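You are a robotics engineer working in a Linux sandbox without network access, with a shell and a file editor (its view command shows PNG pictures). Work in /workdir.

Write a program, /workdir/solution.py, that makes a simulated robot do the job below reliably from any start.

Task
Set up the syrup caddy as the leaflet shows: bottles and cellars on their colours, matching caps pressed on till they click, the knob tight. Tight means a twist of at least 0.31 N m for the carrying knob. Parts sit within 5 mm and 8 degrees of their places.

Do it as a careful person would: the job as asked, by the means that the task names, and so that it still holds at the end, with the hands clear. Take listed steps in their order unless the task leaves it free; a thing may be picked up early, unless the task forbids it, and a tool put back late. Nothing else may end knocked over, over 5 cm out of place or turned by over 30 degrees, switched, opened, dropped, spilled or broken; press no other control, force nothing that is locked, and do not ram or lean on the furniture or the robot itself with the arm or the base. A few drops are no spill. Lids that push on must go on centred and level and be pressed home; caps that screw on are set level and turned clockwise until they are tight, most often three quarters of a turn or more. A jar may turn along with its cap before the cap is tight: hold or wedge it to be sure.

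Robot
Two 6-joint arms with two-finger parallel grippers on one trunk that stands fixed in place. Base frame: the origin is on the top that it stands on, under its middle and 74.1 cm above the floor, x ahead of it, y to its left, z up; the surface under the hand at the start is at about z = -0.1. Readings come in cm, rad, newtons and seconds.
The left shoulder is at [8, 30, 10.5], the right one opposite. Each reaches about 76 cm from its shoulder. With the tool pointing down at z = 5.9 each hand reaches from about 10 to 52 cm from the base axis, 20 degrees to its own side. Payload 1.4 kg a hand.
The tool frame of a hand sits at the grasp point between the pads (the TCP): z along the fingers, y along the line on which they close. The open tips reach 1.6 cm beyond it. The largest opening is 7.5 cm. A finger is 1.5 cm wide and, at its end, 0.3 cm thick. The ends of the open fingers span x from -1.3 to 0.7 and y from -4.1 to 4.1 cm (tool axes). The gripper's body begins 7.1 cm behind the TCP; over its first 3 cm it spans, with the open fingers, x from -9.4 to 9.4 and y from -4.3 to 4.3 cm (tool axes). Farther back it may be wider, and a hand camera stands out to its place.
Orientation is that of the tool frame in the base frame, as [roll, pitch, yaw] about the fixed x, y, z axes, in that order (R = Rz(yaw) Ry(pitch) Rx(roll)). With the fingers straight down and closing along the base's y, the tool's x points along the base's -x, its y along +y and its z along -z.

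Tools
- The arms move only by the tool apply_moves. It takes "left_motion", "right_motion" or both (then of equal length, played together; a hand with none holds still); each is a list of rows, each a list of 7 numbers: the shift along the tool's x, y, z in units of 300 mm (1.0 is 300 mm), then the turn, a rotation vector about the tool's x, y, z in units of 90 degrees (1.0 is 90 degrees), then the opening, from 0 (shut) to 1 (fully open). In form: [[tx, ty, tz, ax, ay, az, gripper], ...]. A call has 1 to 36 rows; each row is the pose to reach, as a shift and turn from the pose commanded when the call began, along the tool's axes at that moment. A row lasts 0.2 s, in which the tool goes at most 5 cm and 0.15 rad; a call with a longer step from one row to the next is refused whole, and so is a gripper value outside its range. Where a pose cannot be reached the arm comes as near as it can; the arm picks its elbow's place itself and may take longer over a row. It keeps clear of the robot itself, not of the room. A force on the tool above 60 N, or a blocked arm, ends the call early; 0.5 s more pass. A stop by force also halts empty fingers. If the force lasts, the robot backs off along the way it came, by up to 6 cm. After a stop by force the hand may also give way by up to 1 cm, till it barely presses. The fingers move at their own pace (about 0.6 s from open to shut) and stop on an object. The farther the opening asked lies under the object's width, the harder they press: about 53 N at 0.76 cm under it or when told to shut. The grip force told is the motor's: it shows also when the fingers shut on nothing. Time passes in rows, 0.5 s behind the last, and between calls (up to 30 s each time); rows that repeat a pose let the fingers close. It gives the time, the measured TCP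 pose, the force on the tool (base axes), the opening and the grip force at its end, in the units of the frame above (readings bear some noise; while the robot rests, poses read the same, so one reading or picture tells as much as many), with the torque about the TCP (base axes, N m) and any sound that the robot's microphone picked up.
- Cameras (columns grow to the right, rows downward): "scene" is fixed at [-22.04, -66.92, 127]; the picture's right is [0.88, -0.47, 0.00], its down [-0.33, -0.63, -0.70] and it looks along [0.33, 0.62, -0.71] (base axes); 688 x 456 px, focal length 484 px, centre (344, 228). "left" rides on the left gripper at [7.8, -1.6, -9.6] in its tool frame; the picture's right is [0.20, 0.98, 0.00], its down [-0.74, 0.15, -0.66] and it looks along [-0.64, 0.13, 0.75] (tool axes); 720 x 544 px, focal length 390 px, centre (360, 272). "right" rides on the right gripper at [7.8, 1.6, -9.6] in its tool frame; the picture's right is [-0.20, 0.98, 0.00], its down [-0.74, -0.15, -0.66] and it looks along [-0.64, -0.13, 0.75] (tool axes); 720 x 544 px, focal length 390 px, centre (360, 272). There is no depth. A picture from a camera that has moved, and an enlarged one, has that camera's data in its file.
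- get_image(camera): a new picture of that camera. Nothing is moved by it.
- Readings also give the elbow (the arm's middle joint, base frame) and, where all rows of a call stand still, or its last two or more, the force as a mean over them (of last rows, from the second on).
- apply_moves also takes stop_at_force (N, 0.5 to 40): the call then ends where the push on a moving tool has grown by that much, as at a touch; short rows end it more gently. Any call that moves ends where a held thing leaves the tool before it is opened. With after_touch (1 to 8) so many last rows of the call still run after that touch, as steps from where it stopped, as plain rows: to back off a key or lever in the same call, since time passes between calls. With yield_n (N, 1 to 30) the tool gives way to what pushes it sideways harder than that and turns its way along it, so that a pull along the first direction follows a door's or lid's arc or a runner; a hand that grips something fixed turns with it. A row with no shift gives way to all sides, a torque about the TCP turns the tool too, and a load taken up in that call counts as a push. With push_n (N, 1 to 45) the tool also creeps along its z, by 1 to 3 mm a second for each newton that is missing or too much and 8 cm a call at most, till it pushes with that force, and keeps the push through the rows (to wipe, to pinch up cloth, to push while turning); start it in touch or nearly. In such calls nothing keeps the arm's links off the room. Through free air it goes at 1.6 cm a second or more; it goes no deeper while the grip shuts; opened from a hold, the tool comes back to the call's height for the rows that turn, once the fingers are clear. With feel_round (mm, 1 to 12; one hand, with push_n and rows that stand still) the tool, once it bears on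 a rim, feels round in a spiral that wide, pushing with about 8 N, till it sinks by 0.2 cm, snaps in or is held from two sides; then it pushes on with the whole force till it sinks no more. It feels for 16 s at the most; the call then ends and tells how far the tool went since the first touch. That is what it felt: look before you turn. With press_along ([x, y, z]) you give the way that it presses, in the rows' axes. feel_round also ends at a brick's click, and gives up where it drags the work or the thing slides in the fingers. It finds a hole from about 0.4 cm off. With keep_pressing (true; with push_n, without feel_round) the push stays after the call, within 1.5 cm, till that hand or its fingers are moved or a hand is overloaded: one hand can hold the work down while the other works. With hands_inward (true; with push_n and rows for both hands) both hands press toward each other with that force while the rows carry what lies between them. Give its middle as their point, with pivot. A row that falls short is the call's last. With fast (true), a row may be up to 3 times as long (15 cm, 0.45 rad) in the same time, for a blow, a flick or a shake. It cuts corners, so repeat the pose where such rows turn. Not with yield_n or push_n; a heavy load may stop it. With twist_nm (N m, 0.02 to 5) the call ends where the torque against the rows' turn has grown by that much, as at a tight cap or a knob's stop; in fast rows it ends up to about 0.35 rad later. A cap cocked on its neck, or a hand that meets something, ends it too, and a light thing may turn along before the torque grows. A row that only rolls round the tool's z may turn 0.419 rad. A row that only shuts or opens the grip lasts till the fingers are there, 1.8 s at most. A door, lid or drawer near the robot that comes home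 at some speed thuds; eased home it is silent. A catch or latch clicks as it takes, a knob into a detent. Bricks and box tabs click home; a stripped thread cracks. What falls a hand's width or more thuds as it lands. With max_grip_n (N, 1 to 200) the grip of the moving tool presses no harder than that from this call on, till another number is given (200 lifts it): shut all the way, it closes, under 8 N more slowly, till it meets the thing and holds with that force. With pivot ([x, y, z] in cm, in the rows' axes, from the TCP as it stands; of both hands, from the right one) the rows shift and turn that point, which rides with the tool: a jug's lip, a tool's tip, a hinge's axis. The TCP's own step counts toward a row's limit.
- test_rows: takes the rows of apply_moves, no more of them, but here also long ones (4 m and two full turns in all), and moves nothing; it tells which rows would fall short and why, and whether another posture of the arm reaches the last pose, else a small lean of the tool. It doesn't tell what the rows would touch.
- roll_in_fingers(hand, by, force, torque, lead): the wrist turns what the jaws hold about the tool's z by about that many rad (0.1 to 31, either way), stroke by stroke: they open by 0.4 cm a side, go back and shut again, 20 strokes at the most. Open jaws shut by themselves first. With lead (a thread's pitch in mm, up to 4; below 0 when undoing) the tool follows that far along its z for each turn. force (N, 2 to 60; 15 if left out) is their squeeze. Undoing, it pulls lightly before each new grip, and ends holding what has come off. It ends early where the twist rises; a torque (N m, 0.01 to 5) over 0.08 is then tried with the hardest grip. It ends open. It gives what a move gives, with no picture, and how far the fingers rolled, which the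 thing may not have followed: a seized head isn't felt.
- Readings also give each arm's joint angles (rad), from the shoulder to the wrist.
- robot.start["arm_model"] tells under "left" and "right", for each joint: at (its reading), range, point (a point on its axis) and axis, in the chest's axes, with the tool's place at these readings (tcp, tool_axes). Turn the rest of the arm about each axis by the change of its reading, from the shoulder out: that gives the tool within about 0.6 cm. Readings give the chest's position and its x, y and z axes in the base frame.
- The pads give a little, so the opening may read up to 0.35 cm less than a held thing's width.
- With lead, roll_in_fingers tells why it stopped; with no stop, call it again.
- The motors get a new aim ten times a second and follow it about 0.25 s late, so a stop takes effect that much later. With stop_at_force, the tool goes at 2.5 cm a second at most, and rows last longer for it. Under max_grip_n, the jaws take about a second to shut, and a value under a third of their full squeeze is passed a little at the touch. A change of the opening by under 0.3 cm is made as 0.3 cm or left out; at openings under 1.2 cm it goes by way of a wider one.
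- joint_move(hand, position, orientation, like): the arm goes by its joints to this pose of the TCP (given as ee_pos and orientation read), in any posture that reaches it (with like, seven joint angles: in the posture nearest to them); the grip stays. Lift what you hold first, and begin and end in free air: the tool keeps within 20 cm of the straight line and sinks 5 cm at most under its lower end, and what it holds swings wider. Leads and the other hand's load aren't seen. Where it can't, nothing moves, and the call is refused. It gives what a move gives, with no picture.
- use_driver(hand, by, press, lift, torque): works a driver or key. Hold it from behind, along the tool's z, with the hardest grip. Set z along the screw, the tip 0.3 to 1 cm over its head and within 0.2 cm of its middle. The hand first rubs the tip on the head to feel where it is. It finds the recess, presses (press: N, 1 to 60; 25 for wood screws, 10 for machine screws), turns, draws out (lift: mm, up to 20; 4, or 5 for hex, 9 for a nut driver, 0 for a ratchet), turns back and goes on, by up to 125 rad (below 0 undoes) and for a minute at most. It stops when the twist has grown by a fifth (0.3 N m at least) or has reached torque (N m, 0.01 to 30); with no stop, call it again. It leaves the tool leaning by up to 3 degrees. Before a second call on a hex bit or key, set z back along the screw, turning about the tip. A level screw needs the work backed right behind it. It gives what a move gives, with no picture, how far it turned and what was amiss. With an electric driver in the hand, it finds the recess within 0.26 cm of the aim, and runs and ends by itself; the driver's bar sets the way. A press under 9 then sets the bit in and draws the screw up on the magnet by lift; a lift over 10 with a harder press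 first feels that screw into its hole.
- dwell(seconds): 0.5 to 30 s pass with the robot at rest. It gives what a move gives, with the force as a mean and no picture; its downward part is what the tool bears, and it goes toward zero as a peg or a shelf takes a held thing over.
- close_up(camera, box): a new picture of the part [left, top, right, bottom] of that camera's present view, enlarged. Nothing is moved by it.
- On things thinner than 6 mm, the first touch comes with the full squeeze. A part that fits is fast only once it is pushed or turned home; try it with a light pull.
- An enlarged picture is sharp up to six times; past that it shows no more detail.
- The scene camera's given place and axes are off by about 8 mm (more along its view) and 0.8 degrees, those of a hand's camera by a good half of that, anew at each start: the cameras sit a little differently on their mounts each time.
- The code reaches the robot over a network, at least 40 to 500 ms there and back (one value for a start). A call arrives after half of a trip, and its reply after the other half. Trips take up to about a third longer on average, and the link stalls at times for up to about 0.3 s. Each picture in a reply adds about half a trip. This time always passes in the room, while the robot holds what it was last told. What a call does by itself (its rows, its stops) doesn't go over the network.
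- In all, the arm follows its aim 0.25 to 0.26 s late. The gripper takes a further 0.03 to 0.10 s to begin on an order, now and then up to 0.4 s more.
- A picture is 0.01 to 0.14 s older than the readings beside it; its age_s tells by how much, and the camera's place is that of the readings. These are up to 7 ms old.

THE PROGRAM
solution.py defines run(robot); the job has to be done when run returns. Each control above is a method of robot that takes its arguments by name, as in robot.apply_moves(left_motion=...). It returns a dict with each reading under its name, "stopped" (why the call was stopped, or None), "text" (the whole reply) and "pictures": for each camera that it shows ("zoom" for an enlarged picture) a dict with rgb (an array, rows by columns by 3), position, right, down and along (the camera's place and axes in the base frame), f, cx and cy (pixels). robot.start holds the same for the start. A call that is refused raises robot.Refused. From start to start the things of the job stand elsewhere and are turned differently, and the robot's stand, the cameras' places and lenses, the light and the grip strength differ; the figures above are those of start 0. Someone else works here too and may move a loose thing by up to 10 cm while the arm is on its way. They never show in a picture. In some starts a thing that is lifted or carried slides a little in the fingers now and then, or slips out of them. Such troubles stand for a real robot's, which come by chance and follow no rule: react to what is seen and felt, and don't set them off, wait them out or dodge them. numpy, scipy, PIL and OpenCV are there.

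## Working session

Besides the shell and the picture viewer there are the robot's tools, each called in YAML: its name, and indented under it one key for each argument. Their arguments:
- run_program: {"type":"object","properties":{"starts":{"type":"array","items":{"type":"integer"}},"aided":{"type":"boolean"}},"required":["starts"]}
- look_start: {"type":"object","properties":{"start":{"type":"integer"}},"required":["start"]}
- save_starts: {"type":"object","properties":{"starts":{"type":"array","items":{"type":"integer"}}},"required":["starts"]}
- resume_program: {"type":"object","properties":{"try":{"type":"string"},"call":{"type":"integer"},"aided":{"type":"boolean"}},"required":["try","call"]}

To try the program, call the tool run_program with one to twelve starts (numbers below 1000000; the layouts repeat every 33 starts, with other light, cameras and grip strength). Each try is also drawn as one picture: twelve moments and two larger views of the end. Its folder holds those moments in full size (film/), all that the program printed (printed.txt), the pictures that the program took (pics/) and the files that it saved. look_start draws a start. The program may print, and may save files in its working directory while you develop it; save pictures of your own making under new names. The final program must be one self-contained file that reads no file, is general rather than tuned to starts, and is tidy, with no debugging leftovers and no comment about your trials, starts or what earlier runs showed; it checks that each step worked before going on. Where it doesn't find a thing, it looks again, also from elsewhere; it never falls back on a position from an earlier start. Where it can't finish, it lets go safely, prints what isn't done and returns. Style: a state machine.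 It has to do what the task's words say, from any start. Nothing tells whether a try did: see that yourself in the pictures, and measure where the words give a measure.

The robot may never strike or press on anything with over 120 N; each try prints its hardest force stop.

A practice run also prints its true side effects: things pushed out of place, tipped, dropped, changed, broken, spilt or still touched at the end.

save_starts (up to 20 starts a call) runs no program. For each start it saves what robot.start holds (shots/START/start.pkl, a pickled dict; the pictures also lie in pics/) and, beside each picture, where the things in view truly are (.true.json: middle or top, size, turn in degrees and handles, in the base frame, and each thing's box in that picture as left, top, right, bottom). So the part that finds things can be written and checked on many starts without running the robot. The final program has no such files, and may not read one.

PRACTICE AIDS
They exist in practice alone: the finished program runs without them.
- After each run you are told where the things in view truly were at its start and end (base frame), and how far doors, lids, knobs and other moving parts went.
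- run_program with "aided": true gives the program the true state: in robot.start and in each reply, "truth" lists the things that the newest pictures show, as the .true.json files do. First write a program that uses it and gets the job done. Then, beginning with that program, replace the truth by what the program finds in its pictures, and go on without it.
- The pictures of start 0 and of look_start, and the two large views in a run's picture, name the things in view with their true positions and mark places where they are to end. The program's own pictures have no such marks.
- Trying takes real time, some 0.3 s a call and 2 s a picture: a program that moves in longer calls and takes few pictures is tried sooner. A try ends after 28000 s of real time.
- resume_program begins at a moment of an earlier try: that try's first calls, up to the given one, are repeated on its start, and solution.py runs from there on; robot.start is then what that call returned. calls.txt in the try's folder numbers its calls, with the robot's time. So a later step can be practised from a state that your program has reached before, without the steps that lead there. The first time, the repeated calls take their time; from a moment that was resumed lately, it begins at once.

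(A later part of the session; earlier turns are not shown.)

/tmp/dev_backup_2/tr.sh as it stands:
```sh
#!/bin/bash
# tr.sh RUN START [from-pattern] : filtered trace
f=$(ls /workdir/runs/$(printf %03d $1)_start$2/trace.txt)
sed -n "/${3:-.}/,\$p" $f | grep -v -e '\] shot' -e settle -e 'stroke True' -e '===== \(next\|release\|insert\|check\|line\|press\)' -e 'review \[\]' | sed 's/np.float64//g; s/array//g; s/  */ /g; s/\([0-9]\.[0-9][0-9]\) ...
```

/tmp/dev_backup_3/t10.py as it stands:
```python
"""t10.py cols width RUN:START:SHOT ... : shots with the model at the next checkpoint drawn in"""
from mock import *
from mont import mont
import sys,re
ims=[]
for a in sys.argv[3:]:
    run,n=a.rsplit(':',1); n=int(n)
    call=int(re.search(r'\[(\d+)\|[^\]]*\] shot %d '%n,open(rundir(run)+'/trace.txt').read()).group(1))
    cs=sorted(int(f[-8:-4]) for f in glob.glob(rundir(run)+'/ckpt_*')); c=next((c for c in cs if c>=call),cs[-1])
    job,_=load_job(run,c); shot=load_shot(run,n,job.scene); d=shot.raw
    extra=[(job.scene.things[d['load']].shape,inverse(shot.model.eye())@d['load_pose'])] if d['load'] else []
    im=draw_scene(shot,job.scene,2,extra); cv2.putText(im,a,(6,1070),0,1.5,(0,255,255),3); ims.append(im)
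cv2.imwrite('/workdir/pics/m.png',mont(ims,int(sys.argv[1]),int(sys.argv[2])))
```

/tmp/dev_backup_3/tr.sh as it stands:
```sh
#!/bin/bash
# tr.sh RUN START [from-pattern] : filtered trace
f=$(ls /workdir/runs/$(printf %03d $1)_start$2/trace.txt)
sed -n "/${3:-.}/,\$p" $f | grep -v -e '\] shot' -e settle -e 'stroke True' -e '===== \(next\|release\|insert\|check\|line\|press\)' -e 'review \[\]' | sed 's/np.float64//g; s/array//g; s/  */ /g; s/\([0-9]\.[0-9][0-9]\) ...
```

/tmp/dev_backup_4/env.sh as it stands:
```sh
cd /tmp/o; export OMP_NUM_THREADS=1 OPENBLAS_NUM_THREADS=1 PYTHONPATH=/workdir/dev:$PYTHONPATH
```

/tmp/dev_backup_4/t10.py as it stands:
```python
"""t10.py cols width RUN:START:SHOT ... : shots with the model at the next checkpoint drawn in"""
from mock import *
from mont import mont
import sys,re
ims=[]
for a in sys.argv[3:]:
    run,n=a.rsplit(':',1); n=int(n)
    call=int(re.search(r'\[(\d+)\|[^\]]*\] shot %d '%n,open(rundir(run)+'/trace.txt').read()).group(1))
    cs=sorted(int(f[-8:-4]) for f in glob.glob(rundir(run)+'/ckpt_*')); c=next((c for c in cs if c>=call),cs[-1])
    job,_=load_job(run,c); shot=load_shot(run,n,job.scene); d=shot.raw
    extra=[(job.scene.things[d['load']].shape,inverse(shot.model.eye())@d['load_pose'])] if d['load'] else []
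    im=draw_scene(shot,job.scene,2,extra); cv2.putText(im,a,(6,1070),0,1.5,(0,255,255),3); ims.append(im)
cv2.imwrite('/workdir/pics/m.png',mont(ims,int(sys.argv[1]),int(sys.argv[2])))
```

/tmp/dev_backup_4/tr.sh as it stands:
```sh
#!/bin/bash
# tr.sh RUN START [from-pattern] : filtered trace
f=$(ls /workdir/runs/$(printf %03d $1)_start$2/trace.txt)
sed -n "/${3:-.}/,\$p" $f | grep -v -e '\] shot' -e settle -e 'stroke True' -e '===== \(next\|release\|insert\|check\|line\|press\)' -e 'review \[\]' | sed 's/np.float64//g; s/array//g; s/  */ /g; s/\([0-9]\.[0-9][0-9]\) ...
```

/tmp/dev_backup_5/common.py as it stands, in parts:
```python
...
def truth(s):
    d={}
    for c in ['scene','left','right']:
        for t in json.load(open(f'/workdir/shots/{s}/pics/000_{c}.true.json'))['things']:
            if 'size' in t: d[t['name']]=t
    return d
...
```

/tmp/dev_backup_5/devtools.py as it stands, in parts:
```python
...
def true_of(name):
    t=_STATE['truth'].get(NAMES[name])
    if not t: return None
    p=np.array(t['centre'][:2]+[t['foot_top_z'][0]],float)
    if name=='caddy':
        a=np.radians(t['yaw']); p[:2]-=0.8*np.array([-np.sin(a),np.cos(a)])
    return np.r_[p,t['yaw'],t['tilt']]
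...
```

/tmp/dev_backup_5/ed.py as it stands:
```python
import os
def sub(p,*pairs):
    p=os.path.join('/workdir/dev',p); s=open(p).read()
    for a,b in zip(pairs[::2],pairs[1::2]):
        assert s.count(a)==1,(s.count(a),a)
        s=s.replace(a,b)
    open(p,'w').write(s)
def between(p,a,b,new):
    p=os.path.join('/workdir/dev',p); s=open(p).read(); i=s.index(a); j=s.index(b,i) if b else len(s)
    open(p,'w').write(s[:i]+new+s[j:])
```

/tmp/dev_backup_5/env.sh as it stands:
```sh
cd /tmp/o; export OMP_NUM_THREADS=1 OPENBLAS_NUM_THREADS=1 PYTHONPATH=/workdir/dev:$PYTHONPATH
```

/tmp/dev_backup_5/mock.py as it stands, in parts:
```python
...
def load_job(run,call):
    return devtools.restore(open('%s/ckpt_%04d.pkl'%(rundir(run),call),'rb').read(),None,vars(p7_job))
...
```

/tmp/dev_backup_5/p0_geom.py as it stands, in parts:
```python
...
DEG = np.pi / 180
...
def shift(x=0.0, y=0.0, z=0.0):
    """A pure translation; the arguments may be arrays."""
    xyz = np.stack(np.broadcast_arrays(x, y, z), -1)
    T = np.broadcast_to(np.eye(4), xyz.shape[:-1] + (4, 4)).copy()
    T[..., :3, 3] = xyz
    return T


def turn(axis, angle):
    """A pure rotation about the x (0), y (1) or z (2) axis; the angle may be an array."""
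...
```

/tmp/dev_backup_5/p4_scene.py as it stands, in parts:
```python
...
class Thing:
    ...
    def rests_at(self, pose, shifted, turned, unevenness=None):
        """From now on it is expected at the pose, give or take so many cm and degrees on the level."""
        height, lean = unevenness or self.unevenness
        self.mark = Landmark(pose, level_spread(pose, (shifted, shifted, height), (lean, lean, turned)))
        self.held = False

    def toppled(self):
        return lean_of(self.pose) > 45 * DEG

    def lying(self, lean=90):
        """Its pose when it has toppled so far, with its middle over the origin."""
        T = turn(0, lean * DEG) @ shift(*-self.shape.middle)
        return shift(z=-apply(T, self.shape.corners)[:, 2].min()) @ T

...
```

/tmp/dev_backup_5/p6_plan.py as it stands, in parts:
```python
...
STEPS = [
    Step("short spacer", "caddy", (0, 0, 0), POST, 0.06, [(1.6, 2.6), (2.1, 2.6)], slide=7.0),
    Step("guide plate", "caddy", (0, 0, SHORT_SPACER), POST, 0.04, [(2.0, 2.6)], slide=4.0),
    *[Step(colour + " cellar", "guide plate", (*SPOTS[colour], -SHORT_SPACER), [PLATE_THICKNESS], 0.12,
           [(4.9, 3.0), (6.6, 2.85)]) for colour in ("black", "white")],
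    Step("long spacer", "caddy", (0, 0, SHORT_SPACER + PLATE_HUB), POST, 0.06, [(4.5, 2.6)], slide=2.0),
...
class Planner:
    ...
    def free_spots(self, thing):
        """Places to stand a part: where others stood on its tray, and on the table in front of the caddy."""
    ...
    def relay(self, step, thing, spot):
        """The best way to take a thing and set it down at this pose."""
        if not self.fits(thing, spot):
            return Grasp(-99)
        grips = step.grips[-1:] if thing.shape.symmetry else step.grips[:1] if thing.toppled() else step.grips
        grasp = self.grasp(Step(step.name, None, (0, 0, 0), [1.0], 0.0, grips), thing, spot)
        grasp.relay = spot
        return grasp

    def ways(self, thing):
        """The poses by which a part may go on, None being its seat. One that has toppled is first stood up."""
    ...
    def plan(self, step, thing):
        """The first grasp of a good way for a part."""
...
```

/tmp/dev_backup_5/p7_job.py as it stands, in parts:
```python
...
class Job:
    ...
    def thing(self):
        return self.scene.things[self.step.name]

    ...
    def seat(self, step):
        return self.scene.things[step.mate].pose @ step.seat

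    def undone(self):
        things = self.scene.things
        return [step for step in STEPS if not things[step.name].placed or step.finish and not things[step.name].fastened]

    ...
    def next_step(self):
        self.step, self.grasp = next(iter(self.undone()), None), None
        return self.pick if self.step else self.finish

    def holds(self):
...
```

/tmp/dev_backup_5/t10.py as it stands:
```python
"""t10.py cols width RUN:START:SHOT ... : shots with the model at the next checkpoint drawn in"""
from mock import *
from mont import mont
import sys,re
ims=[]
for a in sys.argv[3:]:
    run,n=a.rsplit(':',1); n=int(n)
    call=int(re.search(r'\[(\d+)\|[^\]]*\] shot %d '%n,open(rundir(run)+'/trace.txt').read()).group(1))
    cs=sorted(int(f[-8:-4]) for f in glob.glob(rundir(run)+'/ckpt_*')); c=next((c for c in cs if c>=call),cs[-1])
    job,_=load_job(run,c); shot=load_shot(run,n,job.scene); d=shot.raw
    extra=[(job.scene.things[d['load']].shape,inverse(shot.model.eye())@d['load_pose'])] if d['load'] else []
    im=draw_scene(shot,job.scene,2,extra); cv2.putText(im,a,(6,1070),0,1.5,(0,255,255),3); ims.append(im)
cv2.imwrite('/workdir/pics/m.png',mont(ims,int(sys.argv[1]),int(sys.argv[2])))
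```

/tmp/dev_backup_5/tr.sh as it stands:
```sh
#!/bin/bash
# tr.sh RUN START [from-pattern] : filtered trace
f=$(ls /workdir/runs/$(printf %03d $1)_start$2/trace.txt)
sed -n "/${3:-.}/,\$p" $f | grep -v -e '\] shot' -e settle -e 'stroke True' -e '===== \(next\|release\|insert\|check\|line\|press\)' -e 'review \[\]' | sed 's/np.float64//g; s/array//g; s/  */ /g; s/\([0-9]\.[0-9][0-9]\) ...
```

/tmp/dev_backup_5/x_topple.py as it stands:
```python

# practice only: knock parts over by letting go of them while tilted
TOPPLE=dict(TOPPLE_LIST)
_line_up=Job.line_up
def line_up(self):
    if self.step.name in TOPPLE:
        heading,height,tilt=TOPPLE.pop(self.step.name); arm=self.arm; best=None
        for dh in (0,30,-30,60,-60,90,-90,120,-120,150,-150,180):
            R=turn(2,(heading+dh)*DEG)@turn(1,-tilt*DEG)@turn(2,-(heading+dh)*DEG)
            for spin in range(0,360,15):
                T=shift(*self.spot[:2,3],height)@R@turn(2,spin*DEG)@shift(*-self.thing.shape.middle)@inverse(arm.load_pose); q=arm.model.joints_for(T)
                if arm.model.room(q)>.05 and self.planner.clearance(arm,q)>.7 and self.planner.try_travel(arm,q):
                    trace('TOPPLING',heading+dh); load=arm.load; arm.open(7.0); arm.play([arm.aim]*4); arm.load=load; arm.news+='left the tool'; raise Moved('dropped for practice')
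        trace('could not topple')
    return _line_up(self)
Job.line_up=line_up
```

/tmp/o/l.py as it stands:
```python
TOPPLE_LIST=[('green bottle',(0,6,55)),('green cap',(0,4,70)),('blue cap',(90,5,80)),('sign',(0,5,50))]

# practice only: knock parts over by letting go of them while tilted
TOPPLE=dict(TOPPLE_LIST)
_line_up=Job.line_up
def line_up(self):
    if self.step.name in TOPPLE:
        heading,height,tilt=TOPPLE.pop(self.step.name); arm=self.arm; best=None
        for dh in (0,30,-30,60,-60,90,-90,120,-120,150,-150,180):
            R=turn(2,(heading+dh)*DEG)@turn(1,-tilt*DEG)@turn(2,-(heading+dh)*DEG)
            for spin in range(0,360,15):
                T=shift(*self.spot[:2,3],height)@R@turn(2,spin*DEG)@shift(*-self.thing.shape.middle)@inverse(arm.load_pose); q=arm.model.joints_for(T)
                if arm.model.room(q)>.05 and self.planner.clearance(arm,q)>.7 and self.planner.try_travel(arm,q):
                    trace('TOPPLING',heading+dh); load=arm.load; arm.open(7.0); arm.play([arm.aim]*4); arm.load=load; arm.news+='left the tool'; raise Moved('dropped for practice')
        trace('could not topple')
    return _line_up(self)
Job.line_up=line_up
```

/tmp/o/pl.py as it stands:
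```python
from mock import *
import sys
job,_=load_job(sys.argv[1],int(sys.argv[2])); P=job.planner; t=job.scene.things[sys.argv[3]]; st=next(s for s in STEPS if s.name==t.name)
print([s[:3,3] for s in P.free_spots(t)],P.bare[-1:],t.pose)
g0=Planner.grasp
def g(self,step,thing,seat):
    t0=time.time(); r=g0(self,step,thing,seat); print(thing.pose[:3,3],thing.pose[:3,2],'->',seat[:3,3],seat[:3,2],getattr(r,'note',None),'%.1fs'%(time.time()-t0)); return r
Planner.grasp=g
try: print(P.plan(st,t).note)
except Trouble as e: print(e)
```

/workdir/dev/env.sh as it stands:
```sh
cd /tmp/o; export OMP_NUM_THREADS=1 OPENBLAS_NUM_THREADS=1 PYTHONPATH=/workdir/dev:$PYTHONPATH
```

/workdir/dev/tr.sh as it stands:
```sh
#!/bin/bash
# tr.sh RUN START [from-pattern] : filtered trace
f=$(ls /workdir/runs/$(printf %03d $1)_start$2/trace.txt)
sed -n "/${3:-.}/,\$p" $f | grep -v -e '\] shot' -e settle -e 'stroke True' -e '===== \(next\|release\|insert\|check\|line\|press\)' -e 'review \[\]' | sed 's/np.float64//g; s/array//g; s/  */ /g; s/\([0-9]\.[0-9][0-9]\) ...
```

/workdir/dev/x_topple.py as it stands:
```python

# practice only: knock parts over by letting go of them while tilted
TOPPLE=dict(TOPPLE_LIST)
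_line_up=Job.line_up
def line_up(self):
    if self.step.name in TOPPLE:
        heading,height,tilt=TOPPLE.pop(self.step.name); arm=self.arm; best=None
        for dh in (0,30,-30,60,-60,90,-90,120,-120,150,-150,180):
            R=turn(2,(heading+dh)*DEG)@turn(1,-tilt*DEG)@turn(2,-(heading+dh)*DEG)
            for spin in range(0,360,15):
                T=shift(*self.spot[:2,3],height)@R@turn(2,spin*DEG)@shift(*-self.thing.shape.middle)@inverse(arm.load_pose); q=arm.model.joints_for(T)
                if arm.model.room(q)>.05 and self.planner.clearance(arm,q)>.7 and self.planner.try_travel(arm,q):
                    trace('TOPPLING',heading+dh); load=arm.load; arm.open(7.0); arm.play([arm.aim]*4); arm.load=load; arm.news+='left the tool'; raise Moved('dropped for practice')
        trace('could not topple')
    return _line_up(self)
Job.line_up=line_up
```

```bash
. /workdir/dev/env.sh; python /workdir/dev/t10.py 3 520 30:4:68 30:4:69 30:4:70
```

```text
(no output)
```

View /workdir/pics/m.png

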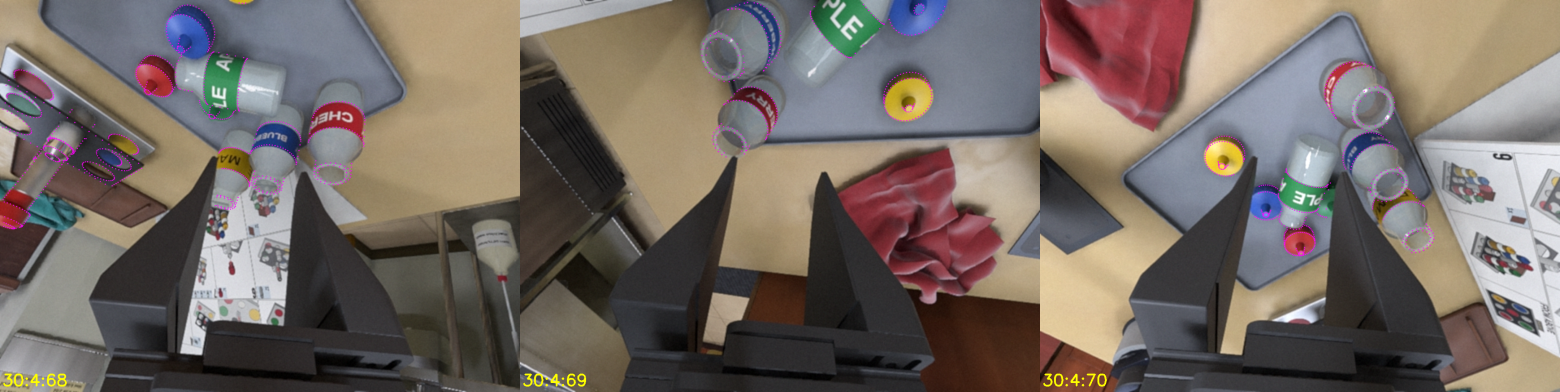

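```bash
cd /workdir/dev; python - <<'E'
from ed import *
sub('p6_plan.py','''        grips = step.grips[-1:] if thing.shape.symmetry else step.grips[:1] if thing.toppled() else step.grips
''','''        grips = step.grips[-1:] if thing.shape.symmetry else step.grips
        if thing.toppled() and not thing.shape.symmetry:
            grips = grips[:1] + [(height, grips[0][1]) for height in np.arange(grips[0][0] - 1.5, 1.4, -1.5)]
''')
sub('p7_job.py','''        self.step, self.grasp = next(iter(self.undone()), None), None
        return self.pick if self.step else self.finish
''','''        """Keep to the leaflet's order; among parts of one kind, take the one that has caused the least trouble."""
        kinds = itertools.groupby(self.undone(), key=lambda step: step.name.split()[-1])
        self.step, self.grasp = next((min(steps, key=self.setbacks.__getitem__) for _, steps in kinds), None), None
        return self.pick if self.step else self.finish
''')
E
. /workdir/dev/env.sh; python /tmp/o/pl.py 30:4 420 'green bottle' 2>&1 | cut -c1-220 | head -70
```

```text
[array([32.46, 18.99,  0.4 ]), array([ 17., -24.,   0.]), array([17.,  0.,  0.]), array([ 17., -28.,   0.]), array([ 20., -24.,   0.])] [array([ 20., -24.,   0.])] [[ 0.73  0.   -0.68 35.41]
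 [-0.68  0.   -0.73 18.96]
 [ 0.    1.    0.    2.57]
 [ 0.    0.    0.    1.  ]]
[35.41 18.96  2.57] [-0.68 -0.73  0.  ] -> [32.46 18.99  0.4 ] [0. 0. 1.] left rank 2 score -2.21 tilt -43 take -0.71 set -0.50 slide 0.0 4.7s
left rank 2 score -2.21 tilt -43 take -0.71 set -0.50 slide 0.0
```

```bash
cd /workdir/dev; tail -3 ../runs/030_start4/calls.txt; echo "TOPPLE_LIST=[('green cap',(0,4,70)),('blue cap',(90,5,80)),('sign',(0,5,50))]" > /tmp/o/l.py; cat x_topple.py >> /tmp/o/l.py; python build.py dev resume 30:4 420 /tmp/o/l.py
```

```text
419 799.7 s apply_moves
420 799.8 s get_image
421 835.1 s apply_moves
try 030_start4 call 420
2356 lines
```

resume_program:
  try: "030_start4"
  call: 420
  aided: true

```text
start 4: the program ran to its end; ended at 805 s after 1 calls; force stops 0; side effects: none; picture: runs/031_start4/film.png
truly, at the start (base frame, cm): syrup caddy base middle [26.3, -12.2, 7.1], turned -176.0 degrees; maple syrup bottle middle [39.9, 9.4, 5.0], turned -82.0 degrees; cherry syrup bottle middle [39.7, 22.6, 5.0], turned -79.0 degrees; blueberry syrup bottle middle [38.9, 16.3, 5.0], turned -82.0 degrees; apple syrup bottle middle [32.2, 18.9, 5.0], turned -82.0 degrees; small salt cellar middle [20.7, 20.9, 3.9], turned 113.0 degrees; small pepper cellar middle [22.5, 8.7, 3.9], turned -63.0 degrees; guide plate middle [43.4, -32.5, 2.7], turned -82.0 degrees; short spacer middle [30.1, -24.4, 1.5], turned 32.0 degrees; long spacer middle [33.6, -29.6, 3.3], turned -102.0 degrees; hotcake sign middle [26.9, -39.4, 4.0], turned -82.0 degrees; yellow pour cap middle [26.1, 21.6, 1.9], turned -82.0 degrees; red pour cap middle [28.0, 7.7, 1.9], turned -82.0 degrees; green pour cap middle [33.5, 11.5, 1.9], turned -82.0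 degrees; carrying knob middle [30.8, -40.5, 2.2], turned -3.0 degrees; brown drying tray middle [36.7, -33.5, 0.6], turned -82.0 degrees
truly, at the end (base frame, cm): syrup caddy base middle [26.3, -12.1, 7.1], turned -177.0 degrees; maple syrup bottle middle [39.9, 9.4, 5.0], turned -82.0 degrees; cherry syrup bottle middle [39.7, 22.6, 5.0], turned -79.0 degrees; blueberry syrup bottle middle [39.1, 16.2, 5.0], turned -83.0 degrees; apple syrup bottle middle [32.1, 15.5, 2.5], turned -42.0 degrees; small salt cellar middle [26.0, -7.2, 4.7], turned 41.0 degrees; small pepper cellar middle [26.4, -15.5, 4.7], turned -44.0 degrees; guide plate middle [26.2, -11.3, 5.2], turned 3.0 degrees; long spacer middle [26.3, -11.2, 9.8], turned -84.0 degrees; hotcake sign middle [26.9, -39.4, 4.0], turned -82.0 degrees; yellow pour cap middle [26.1, 21.6, 1.9], turned -82.0 degrees; red pour cap middle [28.0, 7.7, 1.9], turned -82.0 degrees; blue pour cap middle [27.0, 14.7, 1.9], turned -82.0 degrees; green pour cap middle [33.7, 11.3, 1.9], turned -83.0 degrees; carrying knob middle [26.2, -11.3, 14.8], turned 42.0 degrees; red napkin middle [20.9, 41.1, 1.2], its own corners [[16.9, 43.4, -0.1], [14.2, 34.3, 1.1], [21.0, 26.6, 0.0], [31.3, 50.4, -0.1]], 37% lying open
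Not done: the green bottle is not in its place.
Not done: the blue bottle is not in its place.
Not done: the red bottle is not in its place.
Not done: the yellow bottle is not in its place.
Not done: the green cap is not in its place.
Not done: the blue cap is not in its place.
Not done: the red cap is not in its place.
Not done: the yellow cap is not in its place.
Not done: the sign is not in its place.
```

```bash
cd /workdir/dev; python build.py dev resume 30:4 411 /tmp/o/l.py
```

```text
try 030_start4 call 411
2356 lines
```

resume_program:
  try: "030_start4"
  call: 411
  aided: true

```text
start 4: the program ran to its end; ended at 1500 s after 308 calls; force stops 0; side effects: none; picture: runs/032_start4/film.png
truly, at the start (base frame, cm): syrup caddy base middle [26.3, -12.2, 7.1], turned -176.0 degrees; maple syrup bottle middle [39.9, 9.4, 5.0], turned -82.0 degrees; cherry syrup bottle middle [39.7, 22.6, 5.0], turned -79.0 degrees; blueberry syrup bottle middle [38.9, 16.3, 5.0], turned -82.0 degrees; apple syrup bottle middle [32.2, 18.9, 5.0], turned -82.0 degrees; small salt cellar middle [20.7, 20.9, 3.9], turned 113.0 degrees; small pepper cellar middle [22.5, 8.7, 3.9], turned -63.0 degrees; guide plate middle [43.4, -32.5, 2.7], turned -82.0 degrees; short spacer middle [30.1, -24.4, 1.5], turned 32.0 degrees; long spacer middle [33.6, -29.6, 3.3], turned -102.0 degrees; hotcake sign middle [26.9, -39.4, 4.0], turned -82.0 degrees; yellow pour cap middle [26.1, 21.6, 1.9], turned -82.0 degrees; red pour cap middle [28.0, 7.7, 1.9], turned -82.0 degrees; green pour cap middle [33.5, 11.5, 1.9], turned -82.0 degrees; carrying knob middle [30.8, -40.5, 2.2], turned -3.0 degrees; brown drying tray middle [36.7, -33.5, 0.6], turned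 -82.0 degrees
truly, at the end (base frame, cm): syrup caddy base middle [26.3, -12.1, 7.1], turned -177.0 degrees; maple syrup bottle middle [32.1, -7.9, 5.8], turned -94.0 degrees; cherry syrup bottle middle [20.2, -8.3, 5.8], turned -173.0 degrees; blueberry syrup bottle middle [32.4, -14.2, 5.8], turned -34.0 degrees; small pepper cellar middle [26.4, -15.5, 4.7], turned -44.0 degrees; guide plate middle [26.2, -11.3, 5.2], turned 3.0 degrees; long spacer middle [26.3, -11.2, 9.8], turned -84.0 degrees; hotcake sign middle [27.1, -36.4, 1.6], turned -101.0 degrees; yellow pour cap middle [32.1, -7.9, 11.1], turned -117.0 degrees; blue pour cap middle [32.4, -14.2, 11.1], turned 54.0 degrees; carrying knob middle [26.2, -11.3, 14.8], turned 42.0 degrees; red napkin middle [20.9, 41.1, 1.2], its own corners [[16.9, 43.4, -0.1], [14.2, 34.3, 1.1], [21.0, 26.6, 0.0], [31.3, 50.4, -0.1]], 37% lying open; grey drying tray middle [30.0, 15.1, 0.4], turned -82.0 degrees; teal t-shirt middle [32.2, -59.5, 2.0], its own corners (two of the hem, then the upper outer ends) [[29.2, -54.8, 0.1], [32.8, -59.8, 0.0], [26.5, -63.6, -0.1], [43.0, -53.6, 0.0]], the middle of its top edge [36.3, -63.5, 0.0], 22% lying open; brown drying tray middle [36.7, -33.5, 0.6], turned -82.0 degrees
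insert: the green bottle jams on its way in
line_up: dropped for practice
line_up: dropped for practice
line_up: dropped for practice
pick: no hand can take the sign to its place
pick: no hand can take the sign to its place
pick: no hand can take the sign to its place
pick: no hand can take the sign to its place
pick: no hand can take the sign to its place
pick: no hand can take the sign to its place
pick: no hand can take the sign to its place
pick: no hand can take the sign to its place
Not done: the sign is not in its place.
```

```bash
cd /workdir/dev; W=260 ./tr.sh 32 4 | grep -v '\] \(follow\|find\|peck\|in hand\|memory\|press\)' | head -150
```

```text
[411|776|0] ===== survey green bottle
[411|776|0] toppled green bottle []
[420|800|17] toppled green bottle [(0.74, [35.4, 18.8, 2.1], [-0.7, -0.7, 0.0]), (0.74, [35.4, 18.9, 2.3], [-0.7, -0.7, 0.0]), (0.72, [35.4, 18.9, 2.3], [-0.7, -0.7, 0.0]), (0.72, [35.4, 18.9, 2.4], [-0.7, -0.7, 0.0]), (0.72, [35.4, 18.8, 2.2], [-0.7, -0.7, 0.
[420|800|18] at green bottle [ 35.41 18.96 2.58 -42.9 ] [ 32.1 15.5 -0.8 -42. 90. ]
[420|800|18] ===== pick blue bottle
[420|800|20] grasp right rank 1 score -1.35 tilt 36 take -0.03 set -0.36 slide 0.0 False
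[423|828|20] hover (88, 0.95) [ 0.05 0.08 -0.01 -0. 0. 0. ]
[427|835|20] gripped 2.71 2.95 27.00 [-0.15 0.1 0.36]
[438|852|22] down 0.00 [-0.04 0.1 0.19] [0.5 0.5 1. ]
[441|854|22] check (104, 0.83) [ 0. 0.01 -0.01] 0.19 [ 32.4 -14.2 1. -34. 0. ] [ 26.26 -11.3 -0.2 -177. 0. ]
[441|854|22] ===== pick red bottle
[441|854|24] grasp left rank 0 score -0.29 tilt 0 take -0.04 set -0.07 slide 0.0 False
[445|866|24] hover (102, 0.95) [ 0.08 0.01 -0.02 -0. 0. -0. ]
[448|871|24] gripped 4.39 4.60 27.40 [-0.05 -0.06 -0.2 ]
[451|880|26] review [('caddy', 30, 0.53)] 333 0.89
[454|883|26] review [('caddy', 29, 0.48)] 248 0.86
[459|891|26] down 0.00 [-0. -0.02 0.09] [-0.5 -0.7 1.6]
[462|894|27] check (100, 0.84) [-0.06 -0.03 0.06] 0.28 [ 20.2 -8.5 1. -173. 0. ] [ 26.26 -11.3 -0.2 -177. 0. ]
[462|894|27] review [('caddy', 29, 0.48)] 378 0.85
[462|894|27] ===== pick yellow bottle
[462|894|29] grasp left rank 0 score -0.65 tilt -4 take -0.09 set -0.31 slide 0.0 False
[465|906|29] hover (100, 0.86) [-0.01 -0.02 -0.01 0. -0. -0. ]
[468|911|29] gripped 4.51 4.60 26.50 [ 0.1 0.11 -0.23]
[479|928|31] down 0.00 [ 0.04 -0.08 0.08] [0.7 0. 1.3]
[482|931|32] check (98, 0.78) [-0.11 0.11 0.09] 0.62 [ 32.1 -8.1 1. -94. 0. ] [ 26.26 -11.3 -0.2 -177. 0. ]
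[482|931|32] ===== pick green bottle
[482|931|34] grasp left rank 2 score -2.06 tilt -43 take -0.59 set -0.48 slide 0.0 [39.97 22.66]
[484|938|35] hover (41, 1.00) [-0.03 -0.04 0. 0. -0. -0. ]
[486|942|35] gripped 4.42 4.60 27.20 [-0.08 -0.13 -0.07]
[487|944|35] ===== set_down green bottle
[492|956|35] ===== pick green bottle
[492|956|37] grasp left rank 0 score -0.58 tilt 16 take -0.06 set -0.41 slide 0.0 False
[494|964|37] hover (102, 0.84) [ 0. -0. 0. 0. 0. 0.]
[497|969|37] gripped 4.37 4.60 27.20 [-0.04 0.08 -0.17]
[508|990|39] down 0.00 [0.06 0.07 2.47] [ 0.9 -1.7 10.2]
[508|990|39] TROUBLE insert the green bottle jams on its way in [ 20.4 -14.5 3.5 -49. 1. ]
[508|990|40] ===== recover green bottle
[509|992|40] ===== survey green bottle
[517|1016|49] assembly [ 26.3 -11.24] -177.03 [ 26.26 -11.3 -0.2 -177. 0. ]
[517|1016|50] at green bottle None [24.3 36.2 16.1 94. 7. ]
[529|1050|52] down 0.00 [0.02 0.01 0.1 ] [ 1.4 -2.2 0.7]
[532|1052|53] check (101, 0.47) [0. 0. 0.] 0.00 [ 20.6 -14.6 1. -50. 0. ] [ 26.26 -11.3 -0.2 -177. 0. ]
[532|1052|53] review [('green bottle', 101, 0.47)] 284 0.68
[534|1059|54] check (95, 0.79) [-0.15 -0.13 0.06] 0.20 [ 20.6 -14.6 1. -50. 0. ] [ 26.26 -11.3 -0.2 -177. 0. ]
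[534|1059|54] review [('caddy', 82, 0.5)] 400 0.74
[534|1059|54] ===== pick green cap
[534|1059|57] grasp right rank 0 score -0.62 tilt 12 take -0.36 set -0.23 slide 0.0 False
[537|1074|57] hover (97, 0.79) [ 0.02 -0. 0.09 -0. -0. 0. ]
[541|1080|57] gripped 3.62 3.80 27.40 [-0.07 0.23 0.29]
[543|1086|58] TOPPLING 120
[545|1089|58] TROUBLE line_up dropped for practice [ 32.3 13.9 0.2 -126. 0. ]
[545|1089|58] ===== recover green cap
[547|1092|58] ===== survey green cap
[547|1092|58] toppled green cap []
[554|1111|61] at green cap [32.46 13.93 0.37 1.53] [ 32.3 13.9 0.2 -126. 0. ]
[554|1111|61] at green bottle [ 20.64 -14.53 1.15 -177.2 ] [ 20.6 -14.6 1. -50. 0. ]
[554|1111|61] ===== pick blue cap
[554|1111|63] grasp right rank 0 score -0.59 tilt 12 take -0.37 set -0.19 slide 0.0 False
[558|1127|64] hover (97, 0.78) [-0.01 0.01 -0.01 0. 0. 0. ]
[562|1134|64] gripped 3.72 3.80 27.90 [-0.03 0.12 0.29]
[564|1142|65] TOPPLING 30
[566|1144|65] TROUBLE line_up dropped for practice [ 20.7 14.9 -1.2 139. 133. ]
[566|1144|65] ===== recover blue cap
[568|1147|65] ===== survey blue cap
[568|1147|65] toppled blue cap []
[576|1171|95] toppled blue cap [(0.57, [21.2, 18.8, 2.9], [0.1, -0.7, -0.7]), (0.56, [21.7, 19.0, 3.9], [-0.2, -0.5, -0.9]), (0.35, [21.7, 18.2, 2.9], [-0.6, 0.0, -0.8]), (0.34, [21.2, 18.8, 2.8], [-0.0, -1.0, -0.3]), (0.25, [21.4, 18.6, 3.2], [-0.4, -0.6, -0.
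[576|1171|96] at green cap [32.46 13.94 0.35 1.63] [ 32.3 13.9 0.2 -126. 0. ]
[576|1171|96] at blue cap [21.17 18.8 2.9 5.58] [ 21.3 17.5 -1.2 -163. 133. ]
[576|1171|96] at green bottle [ 20.64 -14.52 1.15 -177.2 ] [ 20.6 -14.6 1. -50. 0. ]
[576|1171|96] ===== pick red cap
[576|1171|99] grasp right rank 0 score -0.59 tilt 8 take -0.33 set -0.23 slide 0.0 False
[580|1212|100] hover (97, 0.86) [-0.03 -0.01 -0.02 0. -0. -0. ]
[582|1214|100] hover (97, 0.87) [-0.02 -0.01 -0.01 0. -0. -0. ]
[582|1214|100] review [('blue cap', 85, 0.54)] 0 0
[586|1220|100] gripped 3.72 3.80 27.30 [-0.04 0.12 -0.03]
[596|1235|102] down 0.00 [-0.07 -0.03 0.03] [-0.5 -0.7 2.8]
[598|1238|102] heard ['heard: snap']
[602|1242|102] check (97, 0.82) [-0. -0.03 -0.02] 0.21 [ 20.2 -8.3 9.4 -24. 0. ] [ 26.26 -11.3 -0.2 -177. 0. ]
[602|1242|103] ===== pick yellow cap
[602|1242|105] grasp right rank 0 score -0.81 tilt 24 take -0.40 set -0.16 slide 0.0 False
[604|1249|106] hover (96, 0.91) [ 0.02 -0.02 0. 0. 0. 0. ]
[607|1254|106] gripped 3.72 3.80 26.90 [-0.13 0.01 0.06]
[617|1269|107] down 0.00 [-0.04 0.06 0.23] [-0.1 -0.2 0.7]
[619|1273|107] heard ['heard: snap']
[623|1277|108] check False [0. 0. 0.] 0.00 [ 32.1 -7.9 9.4 -117. 0. ] [ 26.26 -11.3 -0.2 -177. 0. ]
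[626|1284|109] check (96, 0.90) [-0.03 0.02 -0.01] 0.41 [ 32.1 -7.9 9.4 -117. 0. ] [ 26.26 -11.3 -0.2 -177. 0. ]
[626|1284|109] ===== pick green cap
[626|1284|112] grasp right rank 0 score -0.60 tilt 16 take -0.33 set -0.16 slide 0.0 False
[628|1293|112] hover (98, 0.73) [-0.04 0.03 0. -0. -0. -0. ]
[631|1299|112] gripped 3.74 3.80 26.10 [-0.23 -0.11 0.03]
[642|1316|114] down 0.00 [-0. 0.05 0.09] [0.1 1.1 1.4]
[644|1319|114] heard ['heard: snap']
[648|1323|116] check (96, 0.73) [-0.03 -0.01 -0.01] 0.21 [ 20.6 -14.6 9.4 -147. 0. ] [ 26.26 -11.3 -0.2 -177. 0. ]
[648|1323|116] ===== pick blue cap
[648|1323|129] grasp right rank 0 score -0.60 tilt -90 take -0.29 set -0.31 slide 0.0 [29.76 7.76]
[650|1342|130] hover False [0. 0. 0. 0. 0. 0.]
[652|1344|130] hover (93, 0.64) [ 0.03 0.01 0.02 -0. 0. 0. ]
[655|1349|130] gripped 3.65 3.80 29.10 [-0.1 0. -0.34]
[656|1351|130] ===== set_down blue cap
[660|1359|130] ===== pick blue cap
[660|1359|132] grasp left rank 0 score -1.01 tilt -43 take -0.46 set -0.55 slide 0.0 [28.12 7.76]
[663|1369|132] hover (41, 0.97) [-0. 0. 0. -0. -0. -0.]
[665|1372|133] hover (94, 0.69) [ 0.01 -0.01 -0.01 0. 0. 0. ]
[668|1376|133] gripped 3.70 3.80 27.50 [ 0.03 0.09 -0.18]
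[669|1378|133] ===== set_down blue cap
[673|1386|133] ===== pick blue cap
[673|1386|136] grasp right rank 0 score -0.53 tilt 8 take -0.32 set -0.18 slide 0.0 False
[676|1398|136] hover (97, 0.82) [-0. -0. 0. 0. -0. -0.]
[678|1400|137] hover (96, 0.81) [-0.01 -0. 0. 0. -0. -0. ]
[682|1407|137] gripped 3.67 3.80 27.40 [-0.2 -0. -0.31]
[692|1422|139] down 0.00 [0.01 0.05 0.1 ] [ 1. 0.5 -0.2]
[695|1426|139] heard ['heard: snap']
[699|1430|140] check (91, 0.87) [-0.02 0.01 -0.02] 0.82 [ 32.4 -14.2 9.4 54. 0. ] [ 26.26 -11.3 -0.2 -177. 0. ]
[699|1430|140] ===== pick sign
[699|1430|140] grasp right rank 0 score -0.51 tilt 8 take -0.07 set -0.40 slide 0.0 False
[701|1435|140] hover (84, 0.96) [ 0.01 0. 0.01 -0. 0. -0. ]
[703|1437|141] hover (84, 0.95) [-0. 0.02 -0.01 0. -0. -0. ]
[706|1442|141] gripped 0.34 0.40 29.30 [-0.04 -0. -0.08]
[708|1448|141] TOPPLING 0
[710|1450|141] TROUBLE line_up dropped for practice [ 26.8 -37.7 0.2 -84. 35. ]
[710|1450|141] ===== recover sign
[712|1455|141] ===== survey sign
[712|1455|141] toppled sign []
[718|1467|161] toppled sign [(0.84, [30.6, -37.1, 0.7], [-0.9, 0.2, 0.3]), (0.84, [30.6, -37.1, 0.6], [-0.9, 0.2, 0.3]), (0.83, [30.6, -37.1, 0.7], [-0.9, 0.2, 0.3]), (0.83, [30.6, -37.2, 0.8], [-0.9, 0.2, 0.3]), (0.82, [30.6, -37.1, 0.6], [-0.9, 0.2, 0.3]), (
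[718|1467|162] renewed sign [ 0.32 0.35 -0.02] 0.75
[718|1467|162] at green cap [ 20.65 -14.56 9.63 -177.26] [ 20.6 -14.6 9.4 -147. 0. ]
[718|1467|162] at blue cap [ 32.53 -14.21 9.58 -177.24] [ 32.4 -14.2 9.4 54. 0. ]
[718|1467|162] at green bottle [ 20.67 -14.49 1.25 -177.25] [ 20.6 -14.6 1. -50. 0. ]
[718|1467|162] at sign [ 30.66 -37.32 0.78 -101.59] [ 27.1 -36.4 0.2 -101. 76. ]
[718|1467|162] ===== pick sign
[718|1467|163] TROUBLE pick no hand can take the sign to its place [ 27.1 -36.4 0.2 -101. 76. ]
[718|1467|163] ===== recover sign
[718|1467|163] ===== survey sign
[718|1467|163] at green cap [ 20.65 -14.56 9.63 -177.26] [ 20.6 -14.6 9.4 -147. 0. ]
[718|1467|163] at blue cap [ 32.53 -14.21 9.58 -177.24] [ 32.4 -14.2 9.4 54. 0. ]
[718|1467|163] at green bottle [ 20.67 -14.49 1.25 -177.25] [ 20.6 -14.6 1. -50. 0. ]
[718|1467|163] at sign [ 30.66 -37.32 0.78 -101.59] [ 27.1 -36.4 0.2 -101. 76. ]
[718|1467|163] ===== pick sign
[718|1467|164] TROUBLE pick no hand can take the sign to its place [ 27.1 -36.4 0.2 -101. 76. ]
[718|1467|164] ===== recover sign
[718|1467|164] ===== survey sign
[718|1467|164] at green cap [ 20.65 -14.56 9.63 -177.26] [ 20.6 -14.6 9.4 -147. 0. ]
[718|1467|164] at blue cap [ 32.53 -14.21 9.58 -177.24] [ 32.4 -14.2 9.4 54. 0. ]
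[718|1467|164] at green bottle [ 20.67 -14.49 1.25 -177.25] [ 20.6 -14.6 1. -50. 0. ]
[718|1467|164] at sign [ 30.66 -37.32 0.78 -101.59] [ 27.1 -36.4 0.2 -101. 76. ]
[718|1467|164] ===== pick sign
[718|1467|165] TROUBLE pick no hand can take the sign to its place [ 27.1 -36.4 0.2 -101. 76. ]
[718|1467|165] ===== recover sign
[718|1467|165] ===== survey sign
[718|1467|165] at green cap [ 20.65 -14.56 9.63 -177.26] [ 20.6 -14.6 9.4 -147. 0. ]
```

```bash
. /workdir/dev/env.sh; python /tmp/o/pl.py 32:4 718 'sign' 2>&1 | cut -c1-220 | head -50; grep shot /workdir/runs/032_start4/trace.txt | tail -3
```

```text
[array([ 17., -20.,   0.]), array([ 17., -24.,   0.]), array([17.,  0.,  0.]), array([ 17., -28.,   0.])] [array([ 17., -28.,   0.])] [[ -0.2    0.28  -0.94  30.66]
 [ -0.98  -0.     0.21 -37.32]
 [  0.06   0.96   0.27   0.78]
 [  0.     0.     0.     1.  ]]
[ 30.66 -37.32   0.78] [-0.94  0.21  0.27] -> [ 17. -20.   0.] [0. 0. 1.] right rank 0 score -15.71 tilt -65 take -0.43 set -15.28 slide 0.0 0.1s
[ 30.66 -37.32   0.78] [-0.94  0.21  0.27] -> [ 17. -24.   0.] [0. 0. 1.] right rank 0 score -25.47 tilt -30 take -25.02 set -0.46 slide 0.0 0.0s
[ 30.66 -37.32   0.78] [-0.94  0.21  0.27] -> [ 17. -24.   0.] [0. 0. 1.] right rank 0 score -19.02 tilt -65 take -0.43 set -18.59 slide 0.0 0.0s
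[ 30.66 -37.32   0.78] [-0.94  0.21  0.27] -> [17.  0.  0.] [0. 0. 1.] right rank 0 score -25.29 tilt -30 take -25.02 set -0.27 slide 0.0 0.1s
[ 30.66 -37.32   0.78] [-0.94  0.21  0.27] -> [17.  0.  0.] [0. 0. 1.] None 0.0s
[ 30.66 -37.32   0.78] [-0.94  0.21  0.27] -> [ 17. -28.   0.] [0. 0. 1.] right rank 0 score -26.30 tilt -30 take -25.02 set -1.28 slide 0.0 0.0s
[ 30.66 -37.32   0.78] [-0.94  0.21  0.27] -> [ 17. -28.   0.] [0. 0. 1.] right rank 0 score -34.42 tilt -65 take -0.43 set -33.99 slide 0.0 0.1s
[ 30.66 -37.32   0.78] [-0.94  0.21  0.27] -> [ 20.75 -24.     0.2 ] [-1.  0.  0.] right rank 0 score -20.11 tilt -90 take -0.40 set -19.72 slide 0.0 0.1s
[ 30.66 -37.32   0.78] [-0.94  0.21  0.27] -> [ 17.   -27.75   0.2 ] [0. 1. 0.] right rank 0 score -21.25 tilt -105 take -0.42 set -20.83 slide 0.0 0.1s
[ 30.66 -37.32   0.78] [-0.94  0.21  0.27] -> [ 17.   -20.25   0.2 ] [ 0. -1.  0.] right rank 0 score -20.54 tilt -95 take -0.41 set -20.14 slide 0.0 0.1s
[ 30.66 -37.32   0.78] [-0.94  0.21  0.27] -> [ 20.75 -28.     0.2 ] [-1.  0.  0.] right rank 0 score -34.37 tilt -105 take -0.42 set -33.95 slide 0.0 0.1s
[ 30.66 -37.32   0.78] [-0.94  0.21  0.27] -> [ 19.65 -25.35   0.2 ] [-0.71 -0.71  0.  ] right rank 0 score -25.52 tilt -80 take -0.37 set -25.16 slide 0.0 0.1s
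[ 30.66 -37.32   0.78] [-0.94  0.21  0.27] -> [ 17.   -31.75   0.2 ] [0. 1. 0.] right rank 0 score -20.58 tilt -95 take -0.41 set -20.18 slide 0.0 0.1s
[ 30.66 -37.32   0.78] [-0.94  0.21  0.27] -> [ 17.   -24.25   0.2 ] [ 0. -1.  0.] right rank 0 score -20.59 tilt -95 take -0.41 set -20.18 slide 0.0 0.1s
no hand can take the sign to its place
[714|1457|141] shot 127 right
[716|1462|141] shot 128 right
[718|1467|142] shot 129 right
```

```bash
. /workdir/dev/env.sh; python /workdir/dev/t10.py 3 520 32:4:127 32:4:128 32:4:129
```

```text
(no output)
```

View /workdir/pics/m.png

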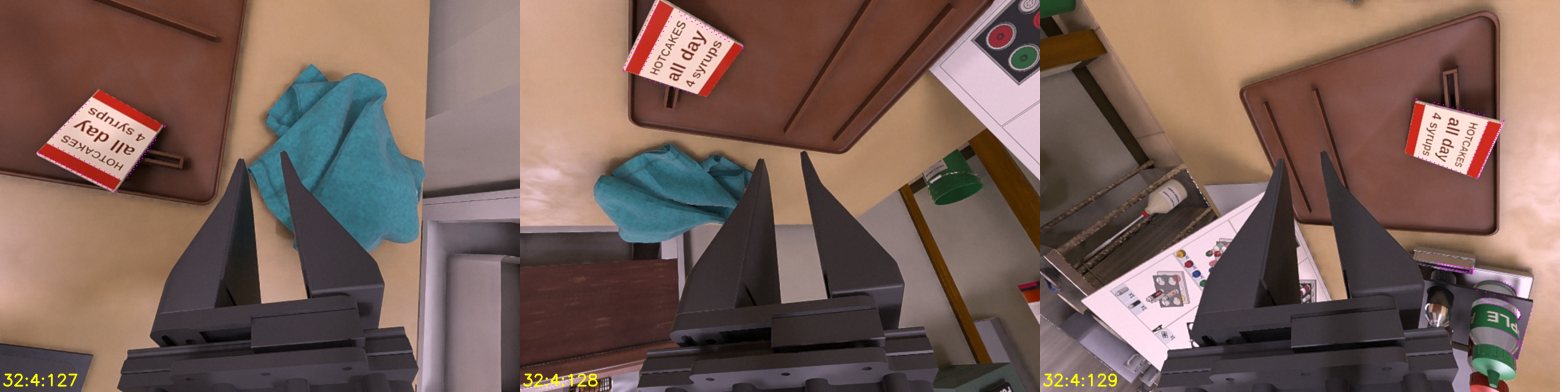

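```bash
cd /workdir/dev; python - <<'E'
from ed import *
between('p6_plan.py','''    def ways(self, thing):''','''    def plan(self, step, thing):''','''    def ways(self, thing):
        """The poses by which a part may go on, None being its seat. One that has toppled is first stood up."""
        if thing.toppled():
            spots, turns = self.free_spots(thing), turn(2, np.arange(0, max(thing.shape.symmetry, 0.1), 22.5 * DEG))
            yield from ([spot @ turned] for spot in spots for turned in turns)
            for spot, yaw, turned in itertools.product(spots, (270, 225, 315, 180, 0), turns[::2]):
                yield [spot @ turn(2, yaw * DEG) @ thing.lying(), spot @ turned]
        else:
            yield [None]
            if not thing.placed and not thing.shape.symmetry:
                yield from ([spot, None] for spot in self.free_spots(thing))

''')
E
cat ed.py; sed -n '/def ways/,/def plan/p' p6_plan.py | tail -5
. /workdir/dev/env.sh; sed -i 's/^print(\[s\[:3,3\]/if t.name=="sign" and not P.stands[t.rim]: P.stands[t.rim]=[shift(x,y,.4) for x,y in ((30.1,-24.4),(33.6,-29.6),(30.8,-40.5))]\nprint([s[:3,3]/' /tmp/o/pl.py; python /tmp/o/pl.py 32:4 718 'sign' 2>&1 | cut -c1-220 | head -50
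```

```text
import os
def sub(p,*pairs):
    p=os.path.join('/workdir/dev',p); s=open(p).read()
    for a,b in zip(pairs[::2],pairs[1::2]):
        assert s.count(a)==1,(s.count(a),a)
        s=s.replace(a,b)
    open(p,'w').write(s)
def between(p,a,b,new):
    p=os.path.join('/workdir/dev',p); s=open(p).read(); i=s.index(a); j=s.index(b,i) if b else len(s)
    open(p,'w').write(s[:i]+new+s[j:])
            yield [None]
            if not thing.placed and not thing.shape.symmetry:
                yield from ([spot, None] for spot in self.free_spots(thing))

    def plan(self, step, thing):
[array([ 33.6, -29.6,   0.4]), array([ 30.8, -40.5,   0.4]), array([ 17., -20.,   0.]), array([ 17., -24.,   0.]), array([17.,  0.,  0.]), array([ 17., -28.,   0.])] [array([ 17., -28.,   0.])] [[ -0.2    0.28  -0.94  30
 [ -0.98  -0.     0.21 -37.32]
 [  0.06   0.96   0.27   0.78]
 [  0.     0.     0.     1.  ]]
[ 30.66 -37.32   0.78] [-0.94  0.21  0.27] -> [ 33.6 -29.6   0.4] [0. 0. 1.] right rank 0 score -9.74 tilt -60 take -9.23 set -0.51 slide 0.0 0.1s
[ 30.66 -37.32   0.78] [-0.94  0.21  0.27] -> [ 33.6 -29.6   0.4] [0. 0. 1.] right rank 0 score -25.28 tilt -30 take -25.02 set -0.26 slide 0.0 0.0s
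[ 30.66 -37.32   0.78] [-0.94  0.21  0.27] -> [ 33.6 -29.6   0.4] [0. 0. 1.] right rank 0 score -25.40 tilt -30 take -25.02 set -0.38 slide 0.0 0.0s
[ 30.66 -37.32   0.78] [-0.94  0.21  0.27] -> [ 33.6 -29.6   0.4] [0. 0. 1.] None 0.0s
[ 30.66 -37.32   0.78] [-0.94  0.21  0.27] -> [ 33.6 -29.6   0.4] [0. 0. 1.] None 0.0s
[ 30.66 -37.32   0.78] [-0.94  0.21  0.27] -> [ 33.6 -29.6   0.4] [0. 0. 1.] None 0.0s
[ 30.66 -37.32   0.78] [-0.94  0.21  0.27] -> [ 33.6 -29.6   0.4] [0. 0. 1.] right rank 0 score -9.83 tilt -60 take -9.23 set -0.60 slide 0.0 0.0s
[ 30.66 -37.32   0.78] [-0.94  0.21  0.27] -> [ 33.6 -29.6   0.4] [0. 0. 1.] right rank 0 score -1.09 tilt -65 take -0.43 set -0.66 slide 0.0 0.0s
right rank 0 score -1.09 tilt -65 take -0.43 set -0.66 slide 0.0
```

```bash
cd /workdir/dev; python - <<'E'
from ed import *
between('p6_plan.py','''    def ways(self, thing):''','''    def plan(self, step, thing):''','''    def ways(self, thing):
        """The poses by which a part may go on, None being its seat. A round one that has toppled is first stood up."""
        flat, toppled = bool(thing.shape.symmetry), thing.toppled()
        if flat or not toppled:
            yield [None]
        if thing.placed or flat and not toppled:
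            return
        spots, turns = self.free_spots(thing), turn(2, np.arange(0, 180 if flat else 1, 22.5) * DEG)
        for spot, turned in itertools.product(spots, turns):
            yield [spot @ turned] if toppled else [spot, None]
        for spot, yaw, turned in itertools.product(spots if toppled else [], (270, 225, 315, 180, 0), turns[::2]):
            yield [spot @ turn(2, yaw * DEG) @ thing.lying(), spot @ turned]

''')
E
. /workdir/dev/env.sh;  python /tmp/o/pl.py 32:4 718 'sign' 2>&1 | cut -c1-220 | sed -n 5,8p
cat > /tmp/o/sg.py <<'E'
from mock import *
import sys
for run,call in (('25:4',569),('25:9',568)):
    job,_=load_job(run,call); P=job.planner; t=job.scene.things['sign']; st=STEPS[-1]; p0=t.pose
    r=int(run.split(':')[1]); devtools._STATE['truth']=truth(r)
    P.stands[t.rim]=[shift(*true_of(n)[:2],.4) for n in ('short spacer','long spacer','knob')]
    for side in (1,-1):
      for dy in (-20,0,20):
        pose=p0@turn(2,dy*DEG+(side<0)*np.pi)@shift(0,-4.5,0)@t.lying(); t.rests_at(pose,.1,1); t0=time.time()
        try: g=P.plan(st,t); print(run,pose[:3,3],pose[:3,2],g.note,g.relay is not None and (g.relay[:3,3],g.relay[:3,2]),'%.0fs'%(time.time()-t0))
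        except Trouble as e: print(run,pose[:3,3],pose[:3,2],e,'%.0fs'%(time.time()-t0))
E
python /tmp/o/sg.py
```

```text
[ 30.66 -37.32   0.78] [-0.94  0.21  0.27] -> [ 26.71 -18.99   1.15] [0. 0. 1.] right rank 2 score -2.03 tilt -65 take -0.43 set -0.60 slide 0.0 0.5s
right rank 2 score -2.03 tilt -65 take -0.43 set -0.60 slide 0.0
25:4 [ 27.57 -39.51   0.6 ] [ 0.98 -0.22 -0.  ] no hand can take the sign to its place 1s
25:4 [ 27.58 -39.25   0.6 ] [ 0.99  0.13 -0.  ] right rank 0 score -1.22 tilt 68 take -0.61 set -0.61 slide 0.0 (array([ 33.6, -29.6,   0.4]), array([0., 0., 1.])) 0s
25:4 [ 27.5 -39.    0.6] [ 0.89  0.46 -0.  ] right rank 2 score -2.34 tilt 63 take -0.69 set -0.64 slide 0.0 False 0s
25:4 [ 26.1  -39.18   0.61] [-0.98  0.22  0.  ] no hand can take the sign to its place 2s
25:4 [ 26.09 -39.44   0.61] [-0.99 -0.13  0.  ] no hand can take the sign to its place 2s
25:4 [ 26.17 -39.69   0.61] [-0.89 -0.46  0.  ] no hand can take the sign to its place 2s
25:9 [ 29.61 -24.59   0.59] [ 0.96 -0.27  0.  ] no hand can take the sign to its place 2s
25:9 [ 29.63 -24.33   0.59] [1.   0.08 0.  ] right rank 0 score -1.28 tilt 68 take -0.57 set -0.71 slide 0.0 (array([ 35.6, -24.6,   0.4]), array([0., 0., 1.])) 0s
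25:9 [ 29.56 -24.08   0.59] [0.91 0.42 0.  ] right rank 0 score -1.27 tilt 68 take -0.57 set -0.71 slide 0.0 (array([ 35.6, -24.6,   0.4]), array([0., 0., 1.])) 0s
25:9 [ 28.16 -24.19   0.59] [-0.96  0.27 -0.  ] no hand can take the sign to its place 5s
25:9 [ 28.14 -24.45   0.59] [-1.   -0.08 -0.  ] no hand can take the sign to its place 2s
25:9 [ 28.2  -24.71   0.59] [-0.91 -0.42 -0.  ] no hand can take the sign to its place 2s
```

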